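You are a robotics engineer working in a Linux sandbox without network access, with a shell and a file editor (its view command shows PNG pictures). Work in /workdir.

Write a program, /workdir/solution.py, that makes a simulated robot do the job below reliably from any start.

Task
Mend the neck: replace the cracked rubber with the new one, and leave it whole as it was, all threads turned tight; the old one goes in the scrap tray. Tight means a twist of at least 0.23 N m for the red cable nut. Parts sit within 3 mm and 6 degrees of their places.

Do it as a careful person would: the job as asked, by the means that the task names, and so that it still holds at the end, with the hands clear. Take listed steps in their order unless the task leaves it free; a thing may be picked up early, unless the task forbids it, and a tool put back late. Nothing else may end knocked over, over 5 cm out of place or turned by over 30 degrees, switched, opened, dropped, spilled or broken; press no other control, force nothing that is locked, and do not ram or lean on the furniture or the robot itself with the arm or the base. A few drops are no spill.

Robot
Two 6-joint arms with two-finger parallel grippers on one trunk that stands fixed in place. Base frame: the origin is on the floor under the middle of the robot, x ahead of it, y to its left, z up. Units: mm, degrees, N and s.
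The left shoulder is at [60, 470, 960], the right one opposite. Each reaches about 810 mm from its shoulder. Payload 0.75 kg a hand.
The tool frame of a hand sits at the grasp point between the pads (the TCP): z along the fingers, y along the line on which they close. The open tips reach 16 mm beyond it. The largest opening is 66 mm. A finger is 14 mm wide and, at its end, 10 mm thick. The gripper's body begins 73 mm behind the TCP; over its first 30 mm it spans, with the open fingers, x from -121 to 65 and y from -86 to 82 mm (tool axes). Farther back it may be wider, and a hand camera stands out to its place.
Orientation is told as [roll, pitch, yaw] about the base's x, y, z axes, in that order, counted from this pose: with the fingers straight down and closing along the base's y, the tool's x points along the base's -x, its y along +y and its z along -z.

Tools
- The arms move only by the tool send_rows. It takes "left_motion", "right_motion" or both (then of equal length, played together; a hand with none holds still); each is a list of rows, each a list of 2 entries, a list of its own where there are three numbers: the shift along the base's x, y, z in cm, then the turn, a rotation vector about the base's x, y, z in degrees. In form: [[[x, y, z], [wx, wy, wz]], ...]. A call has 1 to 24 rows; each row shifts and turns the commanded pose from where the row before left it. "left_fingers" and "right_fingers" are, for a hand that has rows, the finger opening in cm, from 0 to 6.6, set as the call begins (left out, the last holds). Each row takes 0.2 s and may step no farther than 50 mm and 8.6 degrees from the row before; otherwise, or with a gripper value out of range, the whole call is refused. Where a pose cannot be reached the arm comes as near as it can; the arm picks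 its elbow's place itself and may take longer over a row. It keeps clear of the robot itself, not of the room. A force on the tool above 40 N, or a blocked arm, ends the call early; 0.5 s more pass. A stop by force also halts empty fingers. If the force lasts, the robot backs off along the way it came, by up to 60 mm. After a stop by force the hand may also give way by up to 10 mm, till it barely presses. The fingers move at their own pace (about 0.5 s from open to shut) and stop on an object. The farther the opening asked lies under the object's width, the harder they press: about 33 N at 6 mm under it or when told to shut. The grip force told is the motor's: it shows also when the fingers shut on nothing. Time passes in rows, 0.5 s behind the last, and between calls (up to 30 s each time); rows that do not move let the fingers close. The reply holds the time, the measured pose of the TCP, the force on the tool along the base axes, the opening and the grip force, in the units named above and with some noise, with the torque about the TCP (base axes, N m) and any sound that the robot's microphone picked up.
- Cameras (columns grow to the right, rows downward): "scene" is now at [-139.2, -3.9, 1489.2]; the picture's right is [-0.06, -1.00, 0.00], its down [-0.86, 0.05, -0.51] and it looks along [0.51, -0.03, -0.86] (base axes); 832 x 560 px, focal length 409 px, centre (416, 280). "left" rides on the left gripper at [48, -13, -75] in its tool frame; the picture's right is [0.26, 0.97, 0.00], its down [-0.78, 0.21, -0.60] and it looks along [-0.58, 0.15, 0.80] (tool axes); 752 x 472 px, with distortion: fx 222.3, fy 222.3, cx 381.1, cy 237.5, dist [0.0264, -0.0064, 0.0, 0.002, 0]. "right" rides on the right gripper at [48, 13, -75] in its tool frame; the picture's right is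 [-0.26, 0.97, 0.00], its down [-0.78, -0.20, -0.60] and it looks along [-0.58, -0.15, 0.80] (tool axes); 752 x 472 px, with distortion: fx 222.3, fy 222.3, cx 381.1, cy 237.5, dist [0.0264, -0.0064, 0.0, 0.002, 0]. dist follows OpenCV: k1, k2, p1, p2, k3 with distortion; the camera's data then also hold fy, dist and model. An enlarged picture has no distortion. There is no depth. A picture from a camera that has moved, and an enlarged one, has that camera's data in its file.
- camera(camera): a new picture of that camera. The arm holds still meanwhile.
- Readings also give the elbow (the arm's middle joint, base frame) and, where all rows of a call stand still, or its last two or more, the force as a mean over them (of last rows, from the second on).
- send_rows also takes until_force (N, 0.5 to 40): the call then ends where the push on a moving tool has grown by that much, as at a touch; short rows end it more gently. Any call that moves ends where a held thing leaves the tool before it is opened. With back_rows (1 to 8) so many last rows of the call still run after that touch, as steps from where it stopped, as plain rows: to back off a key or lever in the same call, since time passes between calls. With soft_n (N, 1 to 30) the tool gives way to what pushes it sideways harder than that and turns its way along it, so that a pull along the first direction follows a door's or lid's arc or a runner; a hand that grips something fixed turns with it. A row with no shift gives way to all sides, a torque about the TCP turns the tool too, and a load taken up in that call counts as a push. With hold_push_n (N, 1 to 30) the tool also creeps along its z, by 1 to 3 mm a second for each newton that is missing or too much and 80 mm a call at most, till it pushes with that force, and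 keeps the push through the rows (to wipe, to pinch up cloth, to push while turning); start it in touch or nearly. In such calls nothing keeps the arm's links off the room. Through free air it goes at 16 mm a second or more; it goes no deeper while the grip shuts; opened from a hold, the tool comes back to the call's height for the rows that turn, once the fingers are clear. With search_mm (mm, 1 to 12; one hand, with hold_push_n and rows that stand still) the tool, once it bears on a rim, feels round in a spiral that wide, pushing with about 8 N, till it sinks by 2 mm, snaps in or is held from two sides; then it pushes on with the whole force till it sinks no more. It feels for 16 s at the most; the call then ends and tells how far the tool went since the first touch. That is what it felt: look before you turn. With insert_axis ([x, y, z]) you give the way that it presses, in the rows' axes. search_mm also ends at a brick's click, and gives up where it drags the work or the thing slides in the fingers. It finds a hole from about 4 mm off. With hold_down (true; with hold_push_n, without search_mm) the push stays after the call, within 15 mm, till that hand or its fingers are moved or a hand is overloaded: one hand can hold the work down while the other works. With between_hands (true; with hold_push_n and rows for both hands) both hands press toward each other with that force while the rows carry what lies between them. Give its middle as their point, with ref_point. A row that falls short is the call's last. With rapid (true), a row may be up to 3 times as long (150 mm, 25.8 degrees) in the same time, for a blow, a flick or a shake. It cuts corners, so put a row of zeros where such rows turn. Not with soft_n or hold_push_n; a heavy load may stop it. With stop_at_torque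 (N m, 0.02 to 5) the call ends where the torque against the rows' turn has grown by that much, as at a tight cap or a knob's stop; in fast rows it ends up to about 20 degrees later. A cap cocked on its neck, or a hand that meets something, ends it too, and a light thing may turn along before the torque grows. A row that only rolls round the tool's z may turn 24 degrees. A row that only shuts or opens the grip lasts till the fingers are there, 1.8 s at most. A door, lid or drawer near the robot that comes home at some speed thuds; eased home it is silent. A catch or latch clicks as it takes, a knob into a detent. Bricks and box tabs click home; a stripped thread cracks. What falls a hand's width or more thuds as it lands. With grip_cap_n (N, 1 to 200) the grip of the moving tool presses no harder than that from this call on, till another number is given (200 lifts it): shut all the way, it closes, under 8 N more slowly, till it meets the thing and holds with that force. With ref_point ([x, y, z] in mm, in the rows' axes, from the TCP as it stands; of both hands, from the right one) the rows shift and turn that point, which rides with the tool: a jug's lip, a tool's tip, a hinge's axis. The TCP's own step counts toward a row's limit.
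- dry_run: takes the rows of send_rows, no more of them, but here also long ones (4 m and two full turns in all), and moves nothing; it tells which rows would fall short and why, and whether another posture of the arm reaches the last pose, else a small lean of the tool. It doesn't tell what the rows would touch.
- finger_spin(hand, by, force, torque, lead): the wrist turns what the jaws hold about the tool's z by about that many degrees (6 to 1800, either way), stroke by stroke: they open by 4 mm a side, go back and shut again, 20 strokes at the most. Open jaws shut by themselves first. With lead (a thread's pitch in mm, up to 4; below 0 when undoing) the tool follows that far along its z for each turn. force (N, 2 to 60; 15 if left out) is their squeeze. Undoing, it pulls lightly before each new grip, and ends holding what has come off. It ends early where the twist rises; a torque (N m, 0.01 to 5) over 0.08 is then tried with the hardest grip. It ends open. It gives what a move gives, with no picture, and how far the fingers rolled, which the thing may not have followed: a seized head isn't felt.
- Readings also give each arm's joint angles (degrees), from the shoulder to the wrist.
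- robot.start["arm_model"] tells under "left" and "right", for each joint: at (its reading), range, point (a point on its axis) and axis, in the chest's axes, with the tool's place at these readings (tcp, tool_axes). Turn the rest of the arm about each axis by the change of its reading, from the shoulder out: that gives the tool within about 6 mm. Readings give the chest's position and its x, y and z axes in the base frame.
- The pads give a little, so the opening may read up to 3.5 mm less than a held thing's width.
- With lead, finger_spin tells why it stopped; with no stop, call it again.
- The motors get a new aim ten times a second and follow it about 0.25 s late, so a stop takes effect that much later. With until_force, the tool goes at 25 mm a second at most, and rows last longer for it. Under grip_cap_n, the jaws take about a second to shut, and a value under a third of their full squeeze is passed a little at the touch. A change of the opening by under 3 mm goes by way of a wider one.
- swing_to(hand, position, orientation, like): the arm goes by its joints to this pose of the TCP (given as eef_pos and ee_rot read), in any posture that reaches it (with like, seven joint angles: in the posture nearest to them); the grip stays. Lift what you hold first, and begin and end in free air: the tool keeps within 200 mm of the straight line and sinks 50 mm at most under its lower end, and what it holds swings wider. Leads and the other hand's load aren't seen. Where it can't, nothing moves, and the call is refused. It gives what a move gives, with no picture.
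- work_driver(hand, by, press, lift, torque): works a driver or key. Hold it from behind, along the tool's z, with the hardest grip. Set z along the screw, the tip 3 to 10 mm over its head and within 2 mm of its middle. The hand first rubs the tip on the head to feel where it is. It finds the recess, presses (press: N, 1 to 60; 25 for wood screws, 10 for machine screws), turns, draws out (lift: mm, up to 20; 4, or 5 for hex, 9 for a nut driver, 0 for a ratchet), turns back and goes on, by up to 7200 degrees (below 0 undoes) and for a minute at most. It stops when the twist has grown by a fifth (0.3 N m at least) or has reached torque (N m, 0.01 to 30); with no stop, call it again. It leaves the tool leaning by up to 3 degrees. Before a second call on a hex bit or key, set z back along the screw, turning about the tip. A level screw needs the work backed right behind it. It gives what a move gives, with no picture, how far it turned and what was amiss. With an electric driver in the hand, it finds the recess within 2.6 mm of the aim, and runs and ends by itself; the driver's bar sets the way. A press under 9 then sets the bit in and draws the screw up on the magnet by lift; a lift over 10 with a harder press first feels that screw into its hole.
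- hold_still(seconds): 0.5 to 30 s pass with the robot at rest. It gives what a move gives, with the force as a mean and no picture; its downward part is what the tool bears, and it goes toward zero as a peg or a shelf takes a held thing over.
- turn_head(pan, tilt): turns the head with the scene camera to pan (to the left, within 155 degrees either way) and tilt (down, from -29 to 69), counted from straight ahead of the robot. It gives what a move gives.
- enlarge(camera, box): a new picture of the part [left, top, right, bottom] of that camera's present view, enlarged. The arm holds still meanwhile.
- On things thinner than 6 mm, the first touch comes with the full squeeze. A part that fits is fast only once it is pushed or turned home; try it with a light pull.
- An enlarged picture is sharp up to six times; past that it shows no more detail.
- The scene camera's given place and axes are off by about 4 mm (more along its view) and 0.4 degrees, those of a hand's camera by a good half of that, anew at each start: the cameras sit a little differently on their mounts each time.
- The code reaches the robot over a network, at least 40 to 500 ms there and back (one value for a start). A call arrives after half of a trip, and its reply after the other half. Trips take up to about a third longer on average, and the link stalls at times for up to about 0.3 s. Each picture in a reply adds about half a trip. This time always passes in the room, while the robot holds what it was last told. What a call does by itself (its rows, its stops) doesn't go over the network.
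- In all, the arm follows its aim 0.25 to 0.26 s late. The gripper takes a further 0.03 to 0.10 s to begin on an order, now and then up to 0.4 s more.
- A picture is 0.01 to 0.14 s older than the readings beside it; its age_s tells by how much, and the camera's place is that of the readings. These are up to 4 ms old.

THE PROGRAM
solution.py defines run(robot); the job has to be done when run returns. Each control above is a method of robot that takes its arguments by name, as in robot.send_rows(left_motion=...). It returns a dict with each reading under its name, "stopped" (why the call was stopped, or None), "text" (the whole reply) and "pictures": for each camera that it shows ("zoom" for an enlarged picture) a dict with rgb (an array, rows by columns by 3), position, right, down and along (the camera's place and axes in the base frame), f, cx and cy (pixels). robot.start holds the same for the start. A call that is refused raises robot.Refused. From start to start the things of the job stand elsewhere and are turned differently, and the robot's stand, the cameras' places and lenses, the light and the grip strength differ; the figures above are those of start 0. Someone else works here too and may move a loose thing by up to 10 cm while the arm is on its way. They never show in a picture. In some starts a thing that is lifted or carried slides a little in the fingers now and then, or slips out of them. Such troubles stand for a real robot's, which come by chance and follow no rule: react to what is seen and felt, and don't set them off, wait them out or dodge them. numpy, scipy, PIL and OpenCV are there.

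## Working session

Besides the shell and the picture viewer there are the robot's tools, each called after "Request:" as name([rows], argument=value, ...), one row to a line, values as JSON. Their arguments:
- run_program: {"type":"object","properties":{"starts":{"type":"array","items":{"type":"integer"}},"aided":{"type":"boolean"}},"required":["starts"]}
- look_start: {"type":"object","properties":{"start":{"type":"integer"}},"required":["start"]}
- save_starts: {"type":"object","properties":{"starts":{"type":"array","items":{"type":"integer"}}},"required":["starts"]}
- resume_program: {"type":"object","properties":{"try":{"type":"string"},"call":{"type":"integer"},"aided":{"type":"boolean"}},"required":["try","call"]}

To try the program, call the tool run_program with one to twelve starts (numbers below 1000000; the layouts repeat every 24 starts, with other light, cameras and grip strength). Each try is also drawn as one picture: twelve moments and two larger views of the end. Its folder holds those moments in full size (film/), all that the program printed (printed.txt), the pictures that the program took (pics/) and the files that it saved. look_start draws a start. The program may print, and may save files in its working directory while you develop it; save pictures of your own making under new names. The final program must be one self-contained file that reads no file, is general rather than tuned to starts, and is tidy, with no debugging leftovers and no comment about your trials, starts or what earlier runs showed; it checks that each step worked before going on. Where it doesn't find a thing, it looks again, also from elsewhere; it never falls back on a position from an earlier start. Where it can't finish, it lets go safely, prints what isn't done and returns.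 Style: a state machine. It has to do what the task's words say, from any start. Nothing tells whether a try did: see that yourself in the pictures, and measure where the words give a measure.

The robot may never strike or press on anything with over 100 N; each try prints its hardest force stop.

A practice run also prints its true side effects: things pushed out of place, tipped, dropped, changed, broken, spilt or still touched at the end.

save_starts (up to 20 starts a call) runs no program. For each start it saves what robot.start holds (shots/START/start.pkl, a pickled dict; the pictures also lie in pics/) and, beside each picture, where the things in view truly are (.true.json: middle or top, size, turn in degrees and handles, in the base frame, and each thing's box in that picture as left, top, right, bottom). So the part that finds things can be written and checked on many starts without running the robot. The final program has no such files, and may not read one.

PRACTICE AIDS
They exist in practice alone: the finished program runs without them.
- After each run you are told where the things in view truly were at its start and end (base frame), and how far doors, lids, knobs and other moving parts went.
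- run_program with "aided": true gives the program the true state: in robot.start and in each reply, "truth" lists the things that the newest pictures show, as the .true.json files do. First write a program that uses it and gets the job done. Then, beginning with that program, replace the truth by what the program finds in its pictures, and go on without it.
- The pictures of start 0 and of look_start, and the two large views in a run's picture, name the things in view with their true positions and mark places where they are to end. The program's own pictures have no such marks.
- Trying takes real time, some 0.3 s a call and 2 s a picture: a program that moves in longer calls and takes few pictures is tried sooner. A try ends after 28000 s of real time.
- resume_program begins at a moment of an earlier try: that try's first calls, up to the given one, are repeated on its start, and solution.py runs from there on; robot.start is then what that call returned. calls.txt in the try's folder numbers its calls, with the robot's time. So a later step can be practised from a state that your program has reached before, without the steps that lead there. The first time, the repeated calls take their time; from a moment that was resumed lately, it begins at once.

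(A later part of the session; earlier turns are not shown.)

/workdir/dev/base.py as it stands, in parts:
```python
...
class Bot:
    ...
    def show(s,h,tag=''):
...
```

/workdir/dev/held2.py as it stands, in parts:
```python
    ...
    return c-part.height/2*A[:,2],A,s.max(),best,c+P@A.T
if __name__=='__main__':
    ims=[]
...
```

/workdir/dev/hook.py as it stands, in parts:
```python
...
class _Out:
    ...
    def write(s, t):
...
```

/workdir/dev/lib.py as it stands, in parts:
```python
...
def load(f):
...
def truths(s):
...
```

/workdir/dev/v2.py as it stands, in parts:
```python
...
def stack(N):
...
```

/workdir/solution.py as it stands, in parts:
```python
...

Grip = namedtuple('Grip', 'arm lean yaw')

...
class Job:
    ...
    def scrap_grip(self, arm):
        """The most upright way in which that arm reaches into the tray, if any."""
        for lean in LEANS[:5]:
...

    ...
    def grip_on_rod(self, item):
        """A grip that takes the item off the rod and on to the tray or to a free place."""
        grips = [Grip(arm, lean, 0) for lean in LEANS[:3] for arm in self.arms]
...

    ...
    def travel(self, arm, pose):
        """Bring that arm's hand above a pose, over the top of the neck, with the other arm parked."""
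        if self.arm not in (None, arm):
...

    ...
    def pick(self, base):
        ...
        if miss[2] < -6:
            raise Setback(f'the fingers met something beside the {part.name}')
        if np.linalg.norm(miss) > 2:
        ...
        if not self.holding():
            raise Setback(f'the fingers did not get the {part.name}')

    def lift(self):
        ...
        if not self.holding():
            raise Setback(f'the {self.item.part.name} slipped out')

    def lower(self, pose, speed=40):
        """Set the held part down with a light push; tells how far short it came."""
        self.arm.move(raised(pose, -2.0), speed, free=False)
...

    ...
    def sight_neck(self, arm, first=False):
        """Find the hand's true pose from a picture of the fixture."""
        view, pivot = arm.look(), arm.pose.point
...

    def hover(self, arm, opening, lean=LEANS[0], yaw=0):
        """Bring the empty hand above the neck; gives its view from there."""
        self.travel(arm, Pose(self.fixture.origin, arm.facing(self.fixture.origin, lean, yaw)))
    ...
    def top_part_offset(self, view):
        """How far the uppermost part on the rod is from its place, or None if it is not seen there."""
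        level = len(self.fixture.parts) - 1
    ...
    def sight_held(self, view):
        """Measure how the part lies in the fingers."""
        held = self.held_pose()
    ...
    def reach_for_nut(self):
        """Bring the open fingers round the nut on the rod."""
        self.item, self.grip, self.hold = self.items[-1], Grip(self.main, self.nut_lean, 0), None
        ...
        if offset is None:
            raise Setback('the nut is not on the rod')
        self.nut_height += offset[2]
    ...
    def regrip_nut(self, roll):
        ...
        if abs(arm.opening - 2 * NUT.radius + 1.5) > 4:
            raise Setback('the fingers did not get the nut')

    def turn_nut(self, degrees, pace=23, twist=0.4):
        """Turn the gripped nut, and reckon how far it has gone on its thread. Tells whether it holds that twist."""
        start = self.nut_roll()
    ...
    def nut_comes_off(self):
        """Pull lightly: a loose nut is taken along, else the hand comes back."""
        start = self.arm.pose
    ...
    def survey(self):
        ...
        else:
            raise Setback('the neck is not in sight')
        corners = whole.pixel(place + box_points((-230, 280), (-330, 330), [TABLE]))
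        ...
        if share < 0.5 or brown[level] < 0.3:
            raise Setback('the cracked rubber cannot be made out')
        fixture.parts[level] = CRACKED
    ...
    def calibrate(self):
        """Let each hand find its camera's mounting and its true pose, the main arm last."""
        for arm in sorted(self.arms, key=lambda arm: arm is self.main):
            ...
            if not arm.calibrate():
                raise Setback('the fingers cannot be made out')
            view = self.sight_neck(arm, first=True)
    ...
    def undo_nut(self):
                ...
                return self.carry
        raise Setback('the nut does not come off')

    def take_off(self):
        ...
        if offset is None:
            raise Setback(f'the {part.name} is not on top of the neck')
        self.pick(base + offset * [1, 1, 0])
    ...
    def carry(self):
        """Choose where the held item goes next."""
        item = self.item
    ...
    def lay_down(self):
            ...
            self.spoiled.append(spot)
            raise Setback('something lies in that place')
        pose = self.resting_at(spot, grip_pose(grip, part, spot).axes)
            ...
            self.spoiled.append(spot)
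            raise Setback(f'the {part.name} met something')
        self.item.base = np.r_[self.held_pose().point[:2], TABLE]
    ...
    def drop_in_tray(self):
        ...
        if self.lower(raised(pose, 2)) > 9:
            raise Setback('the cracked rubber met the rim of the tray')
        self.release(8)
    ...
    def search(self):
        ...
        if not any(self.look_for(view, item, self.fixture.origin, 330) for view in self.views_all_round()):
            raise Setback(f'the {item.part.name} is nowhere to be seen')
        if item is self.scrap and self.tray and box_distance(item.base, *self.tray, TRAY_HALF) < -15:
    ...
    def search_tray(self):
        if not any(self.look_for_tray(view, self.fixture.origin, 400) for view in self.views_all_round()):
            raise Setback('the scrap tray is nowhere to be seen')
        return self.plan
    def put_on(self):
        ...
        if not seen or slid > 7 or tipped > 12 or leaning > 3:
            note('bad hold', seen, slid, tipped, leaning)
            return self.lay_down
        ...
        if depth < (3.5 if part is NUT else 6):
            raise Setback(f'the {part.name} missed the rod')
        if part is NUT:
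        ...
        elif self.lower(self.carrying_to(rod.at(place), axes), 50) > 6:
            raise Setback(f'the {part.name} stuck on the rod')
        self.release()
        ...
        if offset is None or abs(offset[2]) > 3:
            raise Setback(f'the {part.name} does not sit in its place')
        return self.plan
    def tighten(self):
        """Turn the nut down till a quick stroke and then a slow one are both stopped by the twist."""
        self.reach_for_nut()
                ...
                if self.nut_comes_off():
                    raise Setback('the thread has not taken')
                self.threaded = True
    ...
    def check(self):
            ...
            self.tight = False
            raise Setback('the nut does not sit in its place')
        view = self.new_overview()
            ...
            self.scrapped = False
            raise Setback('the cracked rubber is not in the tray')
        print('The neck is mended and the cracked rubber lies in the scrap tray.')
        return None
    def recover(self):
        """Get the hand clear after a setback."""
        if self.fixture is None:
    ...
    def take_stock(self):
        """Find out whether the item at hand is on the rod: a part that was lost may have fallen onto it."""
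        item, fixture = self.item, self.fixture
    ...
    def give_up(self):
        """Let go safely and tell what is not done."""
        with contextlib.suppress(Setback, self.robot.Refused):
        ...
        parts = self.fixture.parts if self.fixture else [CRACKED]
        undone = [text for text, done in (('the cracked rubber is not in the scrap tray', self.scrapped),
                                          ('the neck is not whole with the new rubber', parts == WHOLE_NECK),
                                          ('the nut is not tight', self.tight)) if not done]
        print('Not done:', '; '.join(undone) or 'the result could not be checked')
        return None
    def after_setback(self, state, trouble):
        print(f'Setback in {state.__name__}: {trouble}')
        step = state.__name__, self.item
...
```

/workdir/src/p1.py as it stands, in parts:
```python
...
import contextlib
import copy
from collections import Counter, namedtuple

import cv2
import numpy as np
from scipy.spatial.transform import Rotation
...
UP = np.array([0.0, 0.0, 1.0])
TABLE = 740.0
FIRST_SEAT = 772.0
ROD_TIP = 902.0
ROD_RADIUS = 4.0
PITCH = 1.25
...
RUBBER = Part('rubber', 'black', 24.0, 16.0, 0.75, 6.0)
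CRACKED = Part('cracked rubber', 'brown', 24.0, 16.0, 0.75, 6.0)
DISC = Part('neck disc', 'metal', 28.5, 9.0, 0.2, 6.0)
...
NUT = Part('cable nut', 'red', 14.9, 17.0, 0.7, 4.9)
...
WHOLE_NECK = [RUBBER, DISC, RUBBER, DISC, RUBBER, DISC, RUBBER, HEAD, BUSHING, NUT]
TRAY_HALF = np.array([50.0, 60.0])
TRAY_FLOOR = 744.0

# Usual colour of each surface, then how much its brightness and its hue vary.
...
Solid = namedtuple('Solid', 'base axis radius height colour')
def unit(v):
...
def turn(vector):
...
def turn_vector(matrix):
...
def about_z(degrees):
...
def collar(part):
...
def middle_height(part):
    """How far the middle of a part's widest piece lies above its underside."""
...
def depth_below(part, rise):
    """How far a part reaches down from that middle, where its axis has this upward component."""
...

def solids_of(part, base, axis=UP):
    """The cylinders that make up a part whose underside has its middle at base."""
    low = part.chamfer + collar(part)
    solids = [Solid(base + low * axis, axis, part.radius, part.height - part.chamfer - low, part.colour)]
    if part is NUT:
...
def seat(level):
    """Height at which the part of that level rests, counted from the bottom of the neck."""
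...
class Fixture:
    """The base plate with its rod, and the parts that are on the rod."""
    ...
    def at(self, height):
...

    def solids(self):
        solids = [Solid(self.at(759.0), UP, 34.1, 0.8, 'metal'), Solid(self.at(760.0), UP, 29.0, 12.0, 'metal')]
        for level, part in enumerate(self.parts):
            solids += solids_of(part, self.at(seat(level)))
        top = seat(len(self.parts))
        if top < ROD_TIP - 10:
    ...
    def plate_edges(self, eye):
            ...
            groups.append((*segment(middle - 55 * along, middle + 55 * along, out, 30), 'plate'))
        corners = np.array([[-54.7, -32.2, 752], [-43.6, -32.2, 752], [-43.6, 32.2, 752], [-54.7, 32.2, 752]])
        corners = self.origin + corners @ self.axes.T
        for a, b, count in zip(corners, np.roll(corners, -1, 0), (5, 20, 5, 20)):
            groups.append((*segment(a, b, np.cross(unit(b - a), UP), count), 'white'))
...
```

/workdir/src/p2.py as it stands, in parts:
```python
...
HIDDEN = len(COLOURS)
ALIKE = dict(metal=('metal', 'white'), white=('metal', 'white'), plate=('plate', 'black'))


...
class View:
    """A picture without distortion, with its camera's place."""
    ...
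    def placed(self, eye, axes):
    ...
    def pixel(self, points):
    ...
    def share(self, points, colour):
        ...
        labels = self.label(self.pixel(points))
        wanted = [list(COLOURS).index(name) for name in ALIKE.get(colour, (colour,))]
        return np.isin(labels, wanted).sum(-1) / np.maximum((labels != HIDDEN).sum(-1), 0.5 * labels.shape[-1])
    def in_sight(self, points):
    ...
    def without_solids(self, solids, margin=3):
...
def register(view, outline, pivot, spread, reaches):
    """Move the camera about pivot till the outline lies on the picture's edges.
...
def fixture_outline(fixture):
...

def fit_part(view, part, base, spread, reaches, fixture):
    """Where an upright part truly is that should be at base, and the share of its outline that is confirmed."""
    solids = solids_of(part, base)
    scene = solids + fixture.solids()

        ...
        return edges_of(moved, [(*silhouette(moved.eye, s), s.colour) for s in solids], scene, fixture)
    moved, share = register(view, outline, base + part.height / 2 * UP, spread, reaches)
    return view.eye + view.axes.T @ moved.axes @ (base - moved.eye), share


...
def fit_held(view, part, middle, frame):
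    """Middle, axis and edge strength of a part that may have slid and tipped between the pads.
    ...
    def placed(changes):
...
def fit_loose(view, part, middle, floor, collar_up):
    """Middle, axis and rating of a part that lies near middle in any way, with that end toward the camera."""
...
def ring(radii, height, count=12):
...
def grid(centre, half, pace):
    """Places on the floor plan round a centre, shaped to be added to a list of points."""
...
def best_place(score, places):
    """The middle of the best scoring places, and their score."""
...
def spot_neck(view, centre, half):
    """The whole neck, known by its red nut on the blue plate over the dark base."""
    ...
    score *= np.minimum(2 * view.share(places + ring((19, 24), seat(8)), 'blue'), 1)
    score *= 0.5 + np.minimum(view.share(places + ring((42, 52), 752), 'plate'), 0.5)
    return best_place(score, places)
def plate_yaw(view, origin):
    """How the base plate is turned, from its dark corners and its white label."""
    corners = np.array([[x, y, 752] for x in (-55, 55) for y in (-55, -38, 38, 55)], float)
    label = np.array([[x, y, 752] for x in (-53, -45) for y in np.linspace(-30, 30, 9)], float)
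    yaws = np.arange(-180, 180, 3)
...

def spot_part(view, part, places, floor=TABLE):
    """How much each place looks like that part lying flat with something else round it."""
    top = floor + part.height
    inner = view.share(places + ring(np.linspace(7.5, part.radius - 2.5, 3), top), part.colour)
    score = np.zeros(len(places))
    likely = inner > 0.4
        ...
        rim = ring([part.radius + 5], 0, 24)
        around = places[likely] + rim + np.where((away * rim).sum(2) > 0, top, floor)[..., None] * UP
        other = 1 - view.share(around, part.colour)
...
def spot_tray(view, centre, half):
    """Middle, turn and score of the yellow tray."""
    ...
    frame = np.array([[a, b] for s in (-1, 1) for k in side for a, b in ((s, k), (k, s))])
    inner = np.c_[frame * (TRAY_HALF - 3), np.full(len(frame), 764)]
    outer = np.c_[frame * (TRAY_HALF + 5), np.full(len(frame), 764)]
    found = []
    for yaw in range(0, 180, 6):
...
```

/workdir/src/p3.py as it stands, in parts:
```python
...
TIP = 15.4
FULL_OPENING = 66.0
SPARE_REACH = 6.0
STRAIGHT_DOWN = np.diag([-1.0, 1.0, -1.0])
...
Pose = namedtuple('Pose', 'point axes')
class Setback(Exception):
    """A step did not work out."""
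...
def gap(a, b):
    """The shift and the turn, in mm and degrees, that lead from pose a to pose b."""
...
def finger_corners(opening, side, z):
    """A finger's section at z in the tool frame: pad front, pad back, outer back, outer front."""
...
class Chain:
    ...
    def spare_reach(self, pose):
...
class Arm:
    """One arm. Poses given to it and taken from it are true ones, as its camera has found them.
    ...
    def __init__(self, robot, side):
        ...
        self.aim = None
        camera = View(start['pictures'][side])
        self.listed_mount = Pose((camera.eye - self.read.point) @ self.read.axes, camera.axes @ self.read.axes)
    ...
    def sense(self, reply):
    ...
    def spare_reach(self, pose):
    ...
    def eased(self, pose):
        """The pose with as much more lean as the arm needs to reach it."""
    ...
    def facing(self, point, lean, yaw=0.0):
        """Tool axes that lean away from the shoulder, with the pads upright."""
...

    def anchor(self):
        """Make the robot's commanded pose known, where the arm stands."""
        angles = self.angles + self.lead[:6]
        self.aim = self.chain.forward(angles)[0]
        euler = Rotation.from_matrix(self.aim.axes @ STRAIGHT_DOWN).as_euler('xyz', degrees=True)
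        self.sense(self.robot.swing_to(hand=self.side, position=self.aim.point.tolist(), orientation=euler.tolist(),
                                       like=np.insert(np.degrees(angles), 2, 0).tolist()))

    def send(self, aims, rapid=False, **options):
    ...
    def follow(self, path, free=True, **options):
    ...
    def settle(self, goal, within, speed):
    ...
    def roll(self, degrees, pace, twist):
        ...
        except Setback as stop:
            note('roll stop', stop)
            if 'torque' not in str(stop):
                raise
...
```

```bash
cd /workdir && cat dev/t_loose.py dev/tumlib.py dev/heldlib.py; ls flat | head -5; ls flat tumble held neck | wc -l; grep -h -i "setback" runs/01[234]*/log.txt | cut -c1-160
```

```text
exec(open('/workdir/dev/necklib.py').read())
T=[]; rng=np.random.default_rng(0)
def draw(v,part,m,ax,im):
    for s in solids_of(part,m-middle_height(part)*ax,ax):
        for z in (0,s.height):
            fr=facing_frames(ax[None],v.eye-m)[0]; P=s.base+z*ax+ring([s.radius],0,40)@fr
            for p in v.pixel(P): cv2.circle(im,(int(p[0]*16),int(p[1]*16)),8,(0,255,255),-1,cv2.LINE_AA,4)
for n,v,t,fx in tumbles(sys.argv[1] if len(sys.argv)>1 else '*'):
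    part=PARTS[t['name']]; c=np.array(t['centre']); floor=875 if c[2]>870 else 838 if c[2]>830 else TABLE
    places=grid(c,40,3); place,score=best_place(spot_part(v if floor>TABLE else v.without_solids(fx.solids()),part,places,floor),places)
    if score<0.2: place=c*[1,1,0]
    t0=time.time(); R=[fit_loose(v,part,place+(floor+middle_height(part))*UP,floor,up) for up in (False,True)[:1+(part is NUT)]]
    m,ax,r=max(R,key=lambda x:x[2])
    print(n,part.name,'spot %.2f'%score,'tilt',t['tilt'],'fit %.0f'%np.degrees(np.arccos(ax[2])),m-c,[round(float(x[2]),2) for x in R],'%.1fs'%(time.time()-t0))
    im=np.clip(v.image,0,255).astype(np.uint8)[:,:,::-1].copy(); draw(v,part,m,ax,im); T.append(crop(im,v.pixel(c),100))
sheet(T,6)
exec(open('/workdir/dev/lib.py').read())
PARTS={'red cable nut':NUT,'cable bushing':BUSHING,'blue head plate':HEAD,'rubber':RUBBER,'neck disc':DISC,'cracked rubber':CRACKED}
def tumbles(pat='*'):
    for f in sorted(glob.glob(f'/workdir/tumble/{pat}.pkl')):
        d,t,o,ax,n=pickle.load(open(f,'rb')); v=View.__new__(View); v.__dict__.update(d); v.image=v.image.astype('float32')
        fx=Fixture(o,0,WHOLE_NECK[:n]); fx.axes=ax
        if n>4: fx.parts[4]=CRACKED
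        yield f.split('/')[-1][:-4],v,t,fx
def sheet(tiles,cols):
    while len(tiles)%cols: tiles.append(tiles[0]*0)
    cv2.imwrite('/workdir/m.png',np.vstack([np.hstack(tiles[i:i+cols]) for i in range(0,len(tiles),cols)]))
def crop(im,c,h=90,size=220):
    M=np.array([[size/(2*h),0,size/2-c[0]*size/(2*h)],[0,size/(2*h),size/2-c[1]*size/(2*h)]]); return cv2.warpAffine(im,M,(size,size))
exec(open('/workdir/dev/lib.py').read())
PARTS={p.name:p for p in (RUBBER,CRACKED,DISC,HEAD,BUSHING,NUT)}
def helds(pattern='*'):
    for f in sorted(glob.glob(f'/workdir/held/{pattern}.pkl')):
        for e in pickle.load(open(f,'rb')):
            v=View.__new__(View); v.__dict__.update(e['view']); v.image=v.image.astype(np.float32)
            fx=Fixture(e['origin'],0,[PARTS[n] for n in e['parts']]); fx.axes=e['faxes']
            yield f.split('/')[-1][:-4]+':%d'%e['call'],v,PARTS[e['part']],Pose(*e['held']),Pose(*e['pose']),fx
def crop(v,part,held,size=330,pts=None,text=''):
    c=v.pixel(held.point+part.height/2*held.axes[:,2]); half=part.radius*4.3+14; k=size/(2*half)
    M=np.float32([[k,0,size/2-k*c[0]],[0,k,size/2-k*c[1]]])
    im=cv2.warpAffine(np.clip((v.image/255)**0.8*255,0,255).astype(np.uint8),M,(size,size),flags=cv2.INTER_CUBIC)
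    for p,col in pts or []:
        for q in v.pixel(p)@M[:,:2].T+M[:,2]: cv2.circle(im,(int(q[0]*16),int(q[1]*16)),14,col,-1,cv2.LINE_AA,4)
    for j,t in enumerate(text.split('\n')): cv2.putText(im,t,(3,12+13*j),0,0.4,(255,255,0),1)
    return im
77
104 t205 Setback in lay_down: stopped in row 6 (left hand): the held thing left the tool; the commanded pose is now the measured one
269 t529 Setback in put_on: the neck disc missed the rod
280 t546 Setback in put_on: the neck disc missed the rod
339 t656 Setback in fetch: stopped in row 15 (left hand): the held thing left the tool; the commanded pose is now the measured one
387 t744 Setback in put_on: the bushing missed the rod
394 t754 Setback in put_on: the bushing missed the rod
402 t767 Setback in put_on: the bushing missed the rod
409 t777 Setback in put_on: the bushing missed the rod
413 t782 Setback in put_on: the neck does not look as it should
417 t786 Setback in put_on: the neck does not look as it should
560 t993 Setback in tighten: the nut does not get tight
687 t1176 Setback in tighten: stopped in row 6 (left hand): the force on the tool passed its limit at 42 N (the readings are from after the stop); the commanded
811 t1354 Setback in tighten: stopped in row 11 (left hand): the held thing left the tool; the commanded pose is now the measured one
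1124 t1796 Setback in tighten: the nut does not get tight
1438 t2244 Setback in tighten: the nut does not get tight
1750 t2685 Setback in tighten: the nut does not get tight
109 t214 Setback in lay_down: there is no free place on the mat
110 t216 Setback in lay_down: there is no free place on the mat
111 t217 Setback in lay_down: there is no free place on the mat
112 t219 Setback in lay_down: there is no free place on the mat
113 t220 Setback in lay_down: there is no free place on the mat
114 t222 Setback in lay_down: there is no free place on the mat
80 t149 Setback in lay_down: stopped in row 15 (left hand): the held thing left the tool; the commanded pose is now the measured one
184 t358 Setback in put_on: the rubber missed the rod
200 t387 Setback in put_on: the neck does not look as it should
220 t432 Setback in put_on: the neck disc missed the rod
364 t709 Setback in put_on: the cable nut does not sit in its place
373 t719 Setback in take_stock: it cannot be made out whether the cable nut is on the rod
382 t730 Setback in take_stock: it cannot be made out whether the cable nut is on the rod
391 t741 Setback in take_stock: it cannot be made out whether the cable nut is on the rod
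400 t753 Setback in take_stock: it cannot be made out whether the cable nut is on the rod
409 t763 Setback in take_stock: it cannot be made out whether the cable nut is on the rod
418 t774 Setback in take_stock: it cannot be made out whether the cable nut is on the rod
221 t427 Setback in fetch: stopped in row 15 (right hand): the held thing left the tool; the commanded pose is now the measured one
256 t492 Setback in put_on: 6.609999999999999 is not a number from 0 to 6.6
303 t577 Setback in put_on: 6.609999999999999 is not a number from 0 to 6.6
124 t242 Setback in take_off: stopped in row 10 (right hand): the held thing left the tool; the commanded pose is now the measured one
204 t406 Setback in put_on: the rubber missed the rod
285 t567 Setback in put_on: 6.609999999999999 is not a number from 0 to 6.6
```

```bash
cd /workdir && cp -r src dev/src_015 && (python3 dev/t_loose.py 2>&1 | awk '{print}' | cut -c1-130); ls flat tumble | tr '\n' ' '
```

```text
0_122 bushing spot 0.81 tilt 0 fit 1 [3.5 0.4 0.1] [3.33] 2.1s
0_91 cable nut spot 0.80 tilt 180 fit 176 [ 5.5 -1.  -4.7] [2.52, 2.97] 5.7s
14_115 cable nut spot 1.00 tilt 180 fit 176 [-9.9  5.1 -3.7] [2.89, 3.15] 5.7s
14_142 bushing spot 0.47 tilt 18 fit 19 [-9.1  3.  -2.3] [2.92] 1.9s
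14_195 rubber spot 0.68 tilt 90 fit 92 [-7.1  8.1 -1.3] [3.09] 1.9s
14_97 cable nut spot 1.00 tilt 180 fit 178 [-10.6   4.9  -3.7] [3.42, 3.46] 4.9s
2_108 cable nut spot 0.79 tilt 180 fit 178 [ 6.4  7.3 -2.3] [2.65, 3.17] 5.9s
2_127 cable nut spot 0.97 tilt 180 fit 179 [ 5.9  7.7 -2.9] [2.86, 3.44] 3.5s
2_145 cable nut spot 0.94 tilt 180 fit 180 [ 6.5  7.3 -2.5] [2.79, 3.42] 3.4s
2_166 bushing spot 0.71 tilt 0 fit 0 [3.8 6.9 1.2] [3.64] 1.2s
2_185 head plate spot 0.98 tilt 180 fit 0 [4.9 7.4 1.9] [3.11] 1.1s
2_205 head plate spot 1.00 tilt 180 fit 0 [4.3 8.5 1.8] [3.04] 1.4s
2_234 rubber spot 0.66 tilt 90 fit 90 [ 5.6  8.4 -0.2] [3.19] 1.6s
2_253 neck disc spot 0.65 tilt 0 fit 2 [3.8 6.8 2.4] [2.35] 1.1s
3_119 bushing spot 0.75 tilt 0 fit 1 [10.8  5.   0.1] [3.49] 1.2s
3_176 neck disc spot 0.37 tilt 90 fit 97 [ 17.5  -1.4 -11.5] [2.87] 1.1s
3_93 cable nut spot 0.97 tilt 180 fit 179 [12.5  2.5 -3.5] [2.79, 3.36] 3.2s
9_122 bushing spot 1.00 tilt 90 fit 90 [-5.9 -7.4  0.4] [2.98] 1.3s
9_144 head plate spot 0.92 tilt 23 fit 25 [-5.7 -7.1  1.2] [2.74] 1.3s
9_162 rubber spot 0.59 tilt 90 fit 91 [-18.6  -6.8   2.4] [2.71] 1.1s
9_181 neck disc spot 1.00 tilt 180 fit 1 [-4.7 -8.1  0.1] [3.08] 1.2s
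9_90 cable nut spot 0.73 tilt 92 fit 92 [-6.  -3.4 -0.8] [3.19, 2.49] 3.7s
f013s13_217 rubber spot 1.00 tilt 0 fit 0 [-0.1  0.   0.2] [3.26] 2.0s
f013s13_234 rubber spot 1.00 tilt 0 fit 1 [ 0.  -0.2  0.2] [3.24] 1.9s
f013s13_259 neck disc spot 1.00 tilt 0 fit 2 [-0.2  0.1  1. ] [2.95] 1.8s
f013s13_296 neck disc spot 1.00 tilt 0 fit 1 [-0.4  0.1  1.1] [2.97] 1.9s
f013s13_315 rubber spot 1.00 tilt 0 fit 0 [-0.1  0.1  0.3] [3.23] 1.7s
f013s13_334 head plate spot 1.00 tilt 0 fit 1 [-0.4  0.4  1. ] [2.95] 1.9s
f013s13_354 head plate spot 1.00 tilt 0 fit 2 [-0.4  0.4  0.8] [2.92] 1.6s
f013s13_373 bushing spot 1.00 tilt 0 fit 2 [-0.5  0.1  1.2] [3.35] 1.9s
f013s4_180 rubber spot 1.00 tilt 0 fit 2 [-0.1  0.4  0.7] [3.3] 1.6s
f013s4_203 neck disc spot 1.00 tilt 0 fit 0 [-1.   0.3  1.3] [3.08] 1.9s
f013s4_223 neck disc spot 1.00 tilt 0 fit 1 [-1.   0.2  1.4] [3.09] 1.6s
f013s4_243 rubber spot 1.00 tilt 0 fit 0 [-0.1 -0.   0.4] [3.21] 1.8s
f013s4_262 head plate spot 1.00 tilt 0 fit 1 [-0.9  0.1  1.9] [2.86] 1.6s
f013s4_282 bushing spot 1.00 tilt 0 fit 3 [-0.5  0.1  1.1] [3.33] 1.8s
f013s4_305 cable nut spot 1.00 tilt 0 fit 0 [ 0.3 -0.6  1.5] [3.23, 2.77] 4.7s
f014s13_173 rubber spot 1.00 tilt 0 fit 1 [-0.1 -0.   0.3] [3.21] 1.6s
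f014s13_211 neck disc spot 1.00 tilt 0 fit 1 [-0.2  1.2  1.6] [3.24] 1.5s
f014s13_239 rubber spot 1.00 tilt 0 fit 1 [-0.2  0.1  0.3] [3.2] 1.8s
f014s13_262 head plate spot 1.00 tilt 0 fit 1 [-0.5  0.1  1.3] [2.86] 1.6s
f014s13_285 bushing spot 1.00 tilt 0 fit 2 [-0.4  0.2  1. ] [3.33] 1.9s
f014s13_306 cable nut spot 1.00 tilt 0 fit 179 [1.  0.4 1.9] [2.75, 3.1] 4.9s
f014s13_326 cable nut spot 1.00 tilt 0 fit 180 [ 0.3 -0.   3. ] [3.0, 3.35] 4.8s
f014s13_346 cable nut spot 1.00 tilt 0 fit 179 [ 0.6 -0.4  2. ] [2.98, 3.3] 3.6s
f014s17_175 rubber spot 1.00 tilt 0 fit 1 [0.2 0.2 0.2] [3.38] 1.2s
f014s17_195 rubber spot 1.00 tilt 0 fit 1 [-0.1 -0.3  0.5] [3.15] 1.1s
f014s17_216 neck disc spot 1.00 tilt 0 fit 0 [-0.7 -0.8  1.3] [2.75] 1.3s
f014s17_240 neck disc spot 1.00 tilt 0 fit 0 [-0.5 -0.6  1.2] [2.77] 1.4s
f014s7_190 rubber spot 1.00 tilt 0 fit 1 [0.  0.1 0.3] [3.23] 1.6s
f014s7_223 neck disc spot 1.00 tilt 0 fit 1 [-0.4  0.2  1. ] [2.94] 1.2s
f014s7_249 rubber spot 1.00 tilt 0 fit 1 [-0.1 -0.1  0.2] [3.18] 1.7s
f014s7_270 head plate spot 1.00 tilt 0 fit 0 [-0.3 -0.2  0.8] [3.01] 1.2s
flat:  tumble: 0_122.pkl 0_91.pkl 14_115.pkl 14_142.pkl 14_195.pkl 14_97.pkl 2_108.pkl 2_127.pkl 2_145.pkl 2_166.pkl 2_185.pkl 2_205.pkl 2_234.pkl 2_253.pkl 3_119.pkl 3_176.pkl 3_93.pkl 9_122.pkl 9_144.pkl 9_162.pkl 9_181.pkl 9_90.pkl f013s13_217.pkl f013s13_234.pkl f013s13_259.pkl f013s13_296.pkl f013s13_315.pkl f013s13_334.pkl f013s13_354.pkl f013s13_373.pkl f013s4_180.pkl f013s4_203.pkl f013s4_223.pkl f013s4_243.pkl f013s4_262.pkl f013s4_282.pkl f013s4_305.pkl f014s13_173.pkl f014s13_211.pkl f014s13_239.pkl f014s13_262.pkl f014s13_285.pkl f014s13_306.pkl f014s13_326.pkl f014s13_346.pkl f014s17_175.pkl f014s17_195.pkl f014s17_216.pkl f014s17_240.pkl f014s7_190.pkl f014s7_223.pkl f014s7_249.pkl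 f014s7_270.pkl 
```

```bash
cd /workdir && python3 - <<'EOF'
import re
def sub(f, a, b):
    s = open(f).read(); assert s.count(a) == 1, (f, a, s.count(a)); open(f, 'w').write(s.replace(a, b))
sub('src/p1.py', '''import copy
from collections import Counter, namedtuple
''', '''import copy
import functools
import itertools
from collections import Counter, namedtuple
''')
sub('src/p1.py', '''TABLE = 740.0
FIRST_SEAT''', '''TABLE = 740.0
PLATE_TOP = 752.0
FIRST_SEAT''')
sub('src/p1.py', '''TRAY_FLOOR = 744.0
''', '''TRAY_FLOOR, TRAY_TOP = 744.0, 765.0
''')
sub('src/p1.py', '''def solids_of(part, base, axis=UP):
    """The cylinders that make up a part whose underside has its middle at base."""
    low = part.chamfer + collar(part)
''', '''def solids_of(part, middle, axis=UP):
    """The cylinders that make up a part."""
    base, low = middle - middle_height(part) * axis, part.chamfer + collar(part)
''')
sub('src/p1.py', '''    def solids(self):
        solids = [Solid(self.at(759.0), UP, 34.1, 0.8, 'metal'), Solid(self.at(760.0), UP, 29.0, 12.0, 'metal')]
        for level, part in enumerate(self.parts):
            solids += solids_of(part, self.at(seat(level)))
''', '''    def place(self, level):
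        """Where the part of that level has its middle."""
        return self.at(seat(level) + middle_height(WHOLE_NECK[level]))

    def solids(self):
        solids = [Solid(self.at(759.0), UP, 34.1, 0.8, 'metal'), Solid(self.at(760.0), UP, 29.0, 12.0, 'metal')]
        for level, part in enumerate(self.parts):
            solids += solids_of(part, self.place(level))
''')
sub('src/p1.py', '''        corners = np.array([[-54.7, -32.2, 752], [-43.6, -32.2, 752], [-43.6, 32.2, 752], [-54.7, 32.2, 752]])
        corners = self.origin + corners @ self.axes.T
''', '''        corners = np.array([[-54.7, -32.2, 0], [-43.6, -32.2, 0], [-43.6, 32.2, 0], [-54.7, 32.2, 0]])
        corners = self.at(PLATE_TOP) + corners @ self.axes.T
''')
sub('src/p2.py', '''def fit_part(view, part, base, spread, reaches, fixture):
    """Where an upright part truly is that should be at base, and the share of its outline that is confirmed."""
    solids = solids_of(part, base)
''', '''def fit_part(view, part, middle, spread, reaches, fixture):
    """The true middle of an upright part that should be there, and the share of its outline that is confirmed."""
    solids = solids_of(part, middle)
''')
sub('src/p2.py', '''    moved, share = register(view, outline, base + part.height / 2 * UP, spread, reaches)
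    return view.eye + view.axes.T @ moved.axes @ (base - moved.eye), share
''', '''    moved, share = register(view, outline, middle, spread, reaches)
    return view.eye + view.axes.T @ moved.axes @ (middle - moved.eye), share
''')
sub('src/p2.py', '''def spot_part(view, part, places, floor=TABLE):
    """How much each place looks like that part lying flat with something else round it."""
    top = floor + part.height
    inner = view.share(places + ring(np.linspace(7.5, part.radius - 2.5, 3), top), part.colour)
''', '''def top_face(part):
    """Points on the top of a part that rests at the origin."""
    return ring(np.linspace(7.5, part.radius - 2.5, 3), part.height)


def spot_part(view, part, places):
    """How much each place looks like that part lying flat on it with something else round it."""
    inner = view.share(places + top_face(part), part.colour)
''')
sub('src/p2.py', '''np.where((away * rim).sum(2) > 0, top, floor)[..., None] * UP''', '''((away * rim).sum(2) > 0)[..., None] * part.height * UP''')
sub('src/p2.py', '''ring((42, 52), 752), 'plate')''', '''ring((42, 52), PLATE_TOP), 'plate')''')
sub('src/p2.py', '''[[x, y, 752] for x in (-55, 55)''', '''[[x, y, PLATE_TOP] for x in (-55, 55)''')
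sub('src/p2.py', '''for y in (-55, -38, 38, 55)], float)''', '''for y in (-55, -38, 38, 55)])''')
sub('src/p2.py', '''[[x, y, 752] for x in (-53, -45) for y in np.linspace(-30, 30, 9)], float)''', '''[[x, y, PLATE_TOP] for x in (-53, -45) for y in np.linspace(-30, 30, 9)])''')
sub('src/p2.py', '''    inner = np.c_[frame * (TRAY_HALF - 3), np.full(len(frame), 764)]
    outer = np.c_[frame * (TRAY_HALF + 5), np.full(len(frame), 764)]
''', '''    inner, outer = (np.c_[frame * (TRAY_HALF + by), np.full(len(frame), TRAY_TOP - 1)] for by in (-3, 5))
''')
sub('src/p3.py', '''    def anchor(self):
        """Make the robot's commanded pose known, where the arm stands."""
        angles = self.angles + self.lead[:6]
        self.aim = self.chain.forward(angles)[0]
        euler = Rotation.from_matrix(self.aim.axes @ STRAIGHT_DOWN).as_euler('xyz', degrees=True)
        self.sense(self.robot.swing_to(hand=self.side, position=self.aim.point.tolist(), orientation=euler.tolist(),
                                       like=np.insert(np.degrees(angles), 2, 0).tolist()))
''', '''    def yaw(self, pose):
        """How far a pose is turned anticlockwise from facing away from the shoulder."""
        across = pose.axes[:, 1] @ self.facing(pose.point, 0)
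        return np.degrees(np.arctan2(across[0], across[1]))

    def anchor(self):
        """Make the robot's commanded pose known, where the arm stands."""
        angles = self.angles + self.lead[:6]
        aim = self.chain.forward(angles)[0]
        euler = Rotation.from_matrix(aim.axes @ STRAIGHT_DOWN).as_euler('xyz', degrees=True)
        try:
            self.sense(self.robot.swing_to(hand=self.side, position=aim.point.tolist(), orientation=euler.tolist(),
                                           like=np.insert(np.degrees(angles), 2, 0).tolist()))
            self.aim = aim
        except self.robot.Refused:
            self.aim = self.aim or self.read
''')
sub('src/p3.py', '''            note('roll stop', stop)
''', '')
EOF
cat > src/p4.py <<'EOF'

# ---------------------------------------------------------------- the bench

STAND_FRONT, STAND_TOP = 200.0, 840.0
PAD_MIDDLE = 3.6
LEANS = (12, 17, 22, 28, 34, 40, 46)
BACK_LEANS = (-28, -20, -10, 0)
MOST_LEAN = 50
FLAT = 0.99

Grip = namedtuple('Grip', 'arm lean yaw')


def box_points(x, y, heights):
    return np.array([[a, b, c] for a in np.linspace(*x, 7) for b in np.linspace(*y, 7) for c in heights])


HAND = np.vstack([box_points((-40, 40), (-86, 86), [-73, -110]), box_points((-121, 65), (-35, 35), [-73, -135]),
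                  box_points((-45, 45), (-45, 45), [-160, -200, -240])])


def flat_distance(a, b):
    return np.linalg.norm((a - b)[..., :2], axis=-1)


def box_distance(points, middle, axes, half):
    outside = np.abs((points - middle) @ axes)[..., :2] - half
    return np.linalg.norm(np.maximum(outside, 0), axis=-1) + np.minimum(outside.max(-1), 0)


def opening_for(part):
    return min(2 * part.radius + 14, FULL_OPENING)


@functools.cache
def open_fingers(part):
    return np.vstack([finger_corners(opening_for(part), side, z) for side in (1, -1) for z in (TIP, 0, -20, -45)])


def resting_on(part, place):
    """The middle of a part that stands upright on a place."""
    return place + middle_height(part) * UP


def grip_pose(grip, part, middle, rise=1.0, on_pad=PAD_MIDDLE):
    """The hand's pose that has a part's rim between the pads, the tips just above what it rests on.

    rise is the upward component of the part's axis; a part on its side is gripped just past its middle.
    """
    lean, axes = np.radians(grip.lean), grip.arm.facing(middle, grip.lean, grip.yaw)
    if abs(rise) < 0.8:
        return Pose(middle - axes @ [on_pad, 0, TIP - 6], axes)
    depth = depth_below(part, np.sign(rise))
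    spare = (1.5 if depth < 5.5 else 2.5) + 5 * abs(np.sin(lean))
    return Pose(middle + spare / 2 * UP - axes @ [on_pad, 0, TIP - (depth - spare / 2) / np.cos(lean)], axes)


def upright_lean(part, axis):
    """The hand's lean at which a part stands upright that has this axis in the tool frame."""
    period = 360 if part is NUT else 180
    return (np.degrees(np.arctan2(-axis[0], -axis[2])) + 50) % period - 50


class Item:
    """One single part: its level on the rod, and how it was last seen to lie if it is off the rod.

    It is astray as long as it is not known to lie flat on the mat.
    """

    def __init__(self, part, level):
        self.part, self.level = part, level
        self.middle, self.axis, self.astray = None, UP, False
        self.mistaken = []

    def lose(self):
        self.middle, self.axis, self.astray = None, UP, True


class Bench:
    """What is known of the table, and the grips and places that follow from it."""

    def __init__(self, arms, fixture, overview):
        self.arms, self.fixture, self.overview = arms, fixture, overview
        self.items = [Item(part, level) for level, part in enumerate(WHOLE_NECK)]
        self.scrap = Item(CRACKED, fixture.parts.index(CRACKED))
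        self.new = self.items[self.scrap.level]
        self.tray, self.tray_in_sight, self.spoiled = None, False, []
        origin = fixture.origin
        places = grid(origin, 400, 10) + TABLE * UP
        self.lookalikes = places[spot_part(overview.without_solids(fixture.solids()), DISC, places) > 0.4, 0]
        ys, xs = origin[1] + np.arange(-300, 301, 20), origin[0] + np.arange(60, 400, 4)
        cells = np.stack(np.broadcast_arrays(xs, ys[:, None], TABLE), -1)
        ends = np.where(overview.share(cells[:, :, None], 'mat') > 0, xs, 0).max(1)
        ends = np.array([ends[max(k - 2, 0):k + 3].max() for k in range(len(ends))])
        self.far_edge = ys, np.where(ends > 0, ends, xs[-1])
        self.look_for_tray(overview, origin, 400)
        self.new.lose()

    def loose_items(self, but=None):
        return [item for item in self.items + [self.scrap] if item.middle is not None and item is not but]

    def inside_tray(self, points):
        """How far points are within the tray's walls."""
        return -box_distance(points, *self.tray, TRAY_HALF) if self.tray else np.full(points.shape[:-1], -1e3)

    def floor(self, points):
        """The height of what a part would rest on at these points."""
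        floor = np.where(self.inside_tray(points) > 0, TRAY_FLOOR, TABLE)
        floor = np.where(box_distance(points, self.fixture.origin, self.fixture.axes, 60) < 0, PLATE_TOP, floor)
        for solid in self.fixture.solids():
            floor = np.where(flat_distance(points, solid.base) < solid.radius, solid.base[2] + solid.height, floor)
        return floor

    def distance(self, points, but=None):
        """How far points are beside or above the things that are known to stand on the table."""
        things = [(box_distance(points, self.fixture.origin, self.fixture.axes, 60), PLATE_TOP),
                  (np.abs(self.inside_tray(points) - 1) - 1, TRAY_TOP)]
        things += [(flat_distance(points, s.base) - s.radius, s.base[2] + s.height) for s in self.fixture.solids()]
        things += [(flat_distance(points, item.middle) - item.part.radius, 2 * item.middle[2] - TABLE)
                   for item in self.loose_items(but)]
        things += [(flat_distance(points, place) - 20, TABLE + 40) for place in self.lookalikes[::3]]
        return np.min([np.maximum(beside, points[..., 2] - top) for beside, top in things], 0)

    def finger_room(self, pose, item):
        return self.distance(pose.point + open_fingers(item.part) @ pose.axes.T, item).min()

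    def workable(self, arm, pose, item):
        """Whether the arm reaches a pose round an item, clear of the table, the things on it and its own stand."""
        if not arm.reaches(pose):
            return False
        points = pose.point + HAND @ pose.axes.T
        x, y, z = points.T
        stand = np.maximum(x - STAND_FRONT, z - STAND_TOP)
        wall = np.interp(y, *self.far_edge) + 0.4 * (z - TABLE) - x
        return (min(stand.min(), wall.min(), z.min() - TABLE + 4) > 12 and self.distance(points, item).min() > 12
                and self.finger_room(pose, item) > -3)

    def reaches_rod(self, grip, part):
        return grip.arm.reaches(grip_pose(grip._replace(yaw=0), part, resting_on(part, self.fixture.at(ROD_TIP - 15))))

    def scrap_place(self):
        return resting_on(CRACKED, self.tray.point + TRAY_FLOOR * UP)

    def scrap_grip(self, arm):
        """The most upright way in which that arm reaches into the tray, if any."""
        grips = (Grip(arm, lean, yaw) for lean in LEANS[:5] for yaw in (0, -20, 20, -40, 40))
        return next((grip for grip in grips
                     if self.workable(arm, grip_pose(grip, CRACKED, self.scrap_place()), self.scrap)), None)

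    def delivers(self, item, arm, lean):
        """Whether an item that stands upright in that hand at that lean can go straight to where it belongs."""
        if item is self.scrap:
            way = self.scrap_grip(arm)
            return way is not None and abs(way.lean - lean) < 25
        return -5 < lean < LEANS[2] + 4 and self.reaches_rod(Grip(arm, lean, 0), item.part)

    def grips(self, item, in_use):
        """The ways to pick up a loose item, each with its cost.

        A part that has toppled is gripped so that leaning the hand over tips it toward upright.
        """
        costs, delivers = {}, functools.cache(self.delivers)
        for grip in itertools.starmap(Grip, itertools.product(self.arms, BACK_LEANS + LEANS, range(-165, 166, 15))):
            pose = grip_pose(grip, item.part, item.middle, item.axis[2])
            axis = item.axis @ pose.axes
            if abs(axis[1]) < 0.35 and self.workable(grip.arm, pose, item):
                lean = round(upright_lean(item.part, axis))
                awkward = abs(lean - LEANS[0]) + 2 * abs(lean - np.clip(lean, LEANS[0], MOST_LEAN)) + 0.12 * abs(grip.yaw)
                unsafe = 100 * abs(axis[1]) + 6 * max(10 - self.finger_room(pose, item), 0)
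                costs[grip] = awkward + unsafe + 30 * (not delivers(item, grip.arm, lean)) + 4 * (grip.arm is not in_use)
        return costs

    def free_spot(self, item, arm, lean):
        """A clear place on the mat that the arm reaches at that lean and from which the item can be delivered.

        Gives the item's middle there and the hand's pose, or None.
        """
        part, need = item.part, item.part.radius + 22
        places = grid(self.fixture.origin, 300, 10) + TABLE * UP
        clear = self.overview.share(places + ring(np.linspace(8, need - 8, 4), 0, 16), 'mat') > 0.97
        places = places[clear & (self.overview.in_sight(places + ring([need], 0)) == 1), 0]
        for spoiled in self.spoiled:
            places = places[flat_distance(places, spoiled) > 50]
        room = np.minimum(self.distance(places, item), -self.inside_tray(places))
        places, room = resting_on(part, places[room > need]), room[room > need]
        reach = flat_distance(places, arm.chain.shoulder)
        cost = np.abs(flat_distance(places, self.fixture.origin) - 150) + 0.3 * np.maximum(reach - 520, 0) + 0.3 * room
        ways = [(price + 0.5 * abs(yaw), k, yaw) for k, price in enumerate(cost) for yaw in (0, -30, 30, -55, 55, -80, 80)]
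        onward = [(hand, slant) for slant in LEANS[:3] for hand in self.arms if self.delivers(item, hand, slant)]
        for _, k, yaw in sorted(ways):
            pose = grip_pose(Grip(arm, lean, yaw), part, places[k])
            if self.workable(arm, pose, item) and any(
                    self.workable(hand, grip_pose(Grip(hand, slant, twist), part, places[k]), item)
                    for hand, slant in onward for twist in (0, -30, 30)):
                return places[k], pose
        return None

    def grip_on_rod(self, item, in_use):
        """A grip that takes the item off the rod and on to the tray or to a free place."""
        grips = [Grip(arm, lean, 0) for lean in LEANS[:3] for arm in self.arms]
        grips = [grip for grip in grips if self.reaches_rod(grip, item.part)]
        grips.sort(key=lambda grip: grip.lean + 8 * (grip.arm is not in_use))
        direct = (grip for grip in grips if item is self.scrap and self.delivers(item, grip.arm, grip.lean))
        by_mat = (grip for grip in grips if self.free_spot(item, grip.arm, grip.lean))
        return next(itertools.chain(direct, by_mat), None)

    def look_for_tray(self, view, centre, half):
        middle, yaw, score = spot_tray(view, centre, half)
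        note('tray', middle, yaw, score)
        self.tray_in_sight = score > 0.6
        if self.tray_in_sight:
            self.tray = Pose(middle, about_z(yaw))
        return self.tray_in_sight

    def look_for(self, view, item, centre, half):
        """The likeliest middle of a loose item round a place and its score, leaving out what is something else."""
        part, origin = item.part, self.fixture.origin
        places = grid(centre, half, 3)[:, 0]
        places = places[(places[:, 0] > STAND_FRONT) & (places[:, 0] < np.interp(places[:, 1], *self.far_edge) + 10)]
        taken = [(origin, part.radius + ROD_RADIUS)] + [(place, 20) for place in item.mistaken]
        taken += [(other.middle, 30) for other in self.loose_items(item) if other.part.colour in alike(part.colour)]
        taken += [(place, 40) for place in self.lookalikes if part.colour in alike('metal')]
        for place, radius in taken:
            places = places[flat_distance(places, place) > radius]
        if not len(places):
            return None, 0.0
        places[:, 2] = self.floor(places)
        aloft, places = places[:, 2] > FIRST_SEAT, places[:, None]
        scores = spot_part(view.without_solids(self.fixture.solids()), part, places)
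        if aloft.any():
            scores[aloft] = spot_part(view, part, places[aloft])
        place, score = best_place(scores, places)
        note('spot', part.name, place, score)
        return resting_on(part, place), score

    def measure(self, view, item):
        """Find exactly where and how a loose item lies that is near its known place. Tells whether it is there."""
        part, floor = item.part, item.middle[2] - middle_height(item.part)
        middle, share = fit_part(view, part, item.middle, [5, 5, 2, 1, 1, 0.1], (14, 9, 5, 3, 2), self.fixture)
        axis = UP
        note('fit', middle, share)
        if share < 0.6 or item.astray or part is NUT:
            fits = [fit_loose(view, part, item.middle, floor, collar_up) for collar_up in {False, part is NUT}]
            loose, axis, rating = max(fits, key=lambda fit: fit[2])
            note('loose', loose, axis * 57, [round(float(fit[2]), 2) for fit in fits])
            if rating < 2.45:
                return False
            axis = axis if part is NUT else axis * np.sign(axis[2])
            axis = np.sign(axis[2]) * UP if abs(axis[2]) > FLAT else axis
            if share < 0.6 or axis[2] < FLAT or np.linalg.norm(middle - loose) > 4:
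                middle = loose
        item.middle, item.axis = middle, axis
        item.astray = bool(axis[2] < FLAT or self.floor(middle) > TABLE)
        return True
EOF
cat > src/p5.py <<'EOF'


# ---------------------------------------------------------------- the job

TRAVEL = 945.0
PARK = np.array([250.0, 400.0, 1080.0])
WIDE = (40, 0, 720, 427)
SURE, LIKELY = 0.65, 0.3
NUT_LEVEL = len(WHOLE_NECK) - 1
NUT_TRAVEL = 7.0
STROKE = 180.0
TWISTS = (0.33, 0.30, 0.27)
MOST_STATES, MOST_SETBACKS, MOST_OF_A_KIND = 250, 30, 6


def at_height(pose, height):
    return Pose(np.r_[pose.point[:2], height], pose.axes)


def raised(pose, by):
    return Pose(pose.point + by * UP, pose.axes)


class Job:
    """The state machine: each state does one step, checks it, and gives the next state."""

    def __init__(self, robot):
        self.robot = robot
        self.arms = [Arm(robot, 'left'), Arm(robot, 'right')]
        self.calibrated = []
        self.arm = self.main = self.fixture = self.bench = self.whole_view = self.item = self.hold = None
        self.nut_lean, self.nut_slack = LEANS[0], 0.0
        self.threaded, self.tight, self.scrapped = True, False, False
        self.setbacks = Counter()

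    # ------------------------------------------------------------ moving about

    def rise(self, arm):
        if arm.pose.point[2] < TRAVEL - 10:
            arm.move(at_height(arm.pose, TRAVEL), 90, free=False)

    def park(self, arm):
        point = PARK * [1, np.sign(arm.chain.shoulder[1]), 1]
        if np.linalg.norm(arm.pose.point - point) > 30:
            self.rise(arm)
            arm.move(Pose(point, arm.facing(point, 0)), 200)

    def travel(self, arm, pose):
        """Bring that arm's hand above a pose, over the top of the neck, with the other arm parked."""
        if self.arm not in (None, arm):
            self.park(self.arm)
        self.arm = arm
        self.rise(arm)
        if not self.hold:
            arm.anchor()
        goal = at_height(pose, max(pose.point[2], TRAVEL))
        if abs(arm.yaw(goal) - arm.yaw(arm.pose)) > 150:
            halfway = (arm.pose.point + goal.point) / 2
            arm.move(Pose(halfway, arm.facing(halfway, LEANS[0], (arm.yaw(goal) + arm.yaw(arm.pose)) / 2)), 160)
        arm.move(goal, 160)

    def holding(self):
        return self.hold is not None and abs(self.arm.opening - (2 * self.item.part.radius - 1.5)) < 4.5

    def held_lean(self):
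        return upright_lean(self.item.part, self.hold.axes)

    def held_pose(self):
        """The held part's middle and frame: z along its axis, y along the fingers' closing."""
        pose = self.arm.pose
        axis = pose.axes @ self.hold.axes
        forward = unit(np.cross(pose.axes[:, 1], axis))
        return Pose(pose.point + pose.axes @ self.hold.point, np.c_[forward, np.cross(axis, forward), axis])

    def held_solids(self):
        held = self.held_pose()
        return solids_of(self.item.part, held.point, held.axes[:, 2])

    def record_hold(self, pose, middle, axis):
        """Keep the held part's middle and axis in the tool frame."""
        self.hold = Pose((middle - pose.point) @ pose.axes, axis @ pose.axes)

    def carrying_to(self, middle, axes):
        """The hand's pose, near to axes, in which the held part stands upright there."""
        axes = turn(np.cross(axes @ self.hold.axes, UP)) @ axes
        axes = self.arm.eased(Pose(middle - axes @ self.hold.point, axes)).axes
        return Pose(middle - axes @ self.hold.point, axes)

    def resting_at(self, place, floor, axes):
        """The hand's pose in which the held part is over place, and it or a fingertip just reaches the floor."""
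        middle = axes @ self.hold.point
        underside = middle[2] - depth_below(self.item.part, (axes @ self.hold.axes)[2])
        tips = (finger_corners(self.arm.opening, 1, TIP) @ axes[2]).min()
        return Pose(np.r_[place[:2] - middle[:2], floor - min(underside, tips - 0.5)], axes)

    def pick(self, grip, middle, axis):
        """Come down round the item from just above it, and grip it; the pads centre and square it."""
        arm, part = self.arm, self.item.part
        pose = grip_pose(grip, part, middle, axis[2])
        arm.settle(raised(pose, depth_below(part, axis[2]) + depth_below(part, -axis[2]) + 3), 1.8, 90)
        arm.move(pose, 40)
        miss = gap(arm.pose, pose)[0]
        if miss[2] < -6:
            raise Setback(f'the fingers met something beside the {part.name}')
        if np.linalg.norm(miss) > 2:
            arm.move(pose, 40)
        arm.fingers(0)
        self.record_hold(arm.pose, middle, axis)
        lean = np.radians(self.held_lean())
        self.hold = Pose(self.hold.point * [1, 0, 1], -np.array([np.sin(lean), 0, np.cos(lean)]))
        note('pick', part.name, self.hold.point, self.held_lean(), arm.opening)
        if not self.holding():
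            raise Setback(f'the fingers did not get the {part.name}')

    def lift(self):
        self.arm.move(at_height(self.arm.pose, TRAVEL), 70, free=False)
        if not self.holding():
            raise Setback(f'the {self.item.part.name} slipped out')

    def lower(self, pose, speed=40):
        """Set the held part down with a light push; tells how far short it came."""
        self.arm.move(raised(pose, -2.0), speed, free=False)
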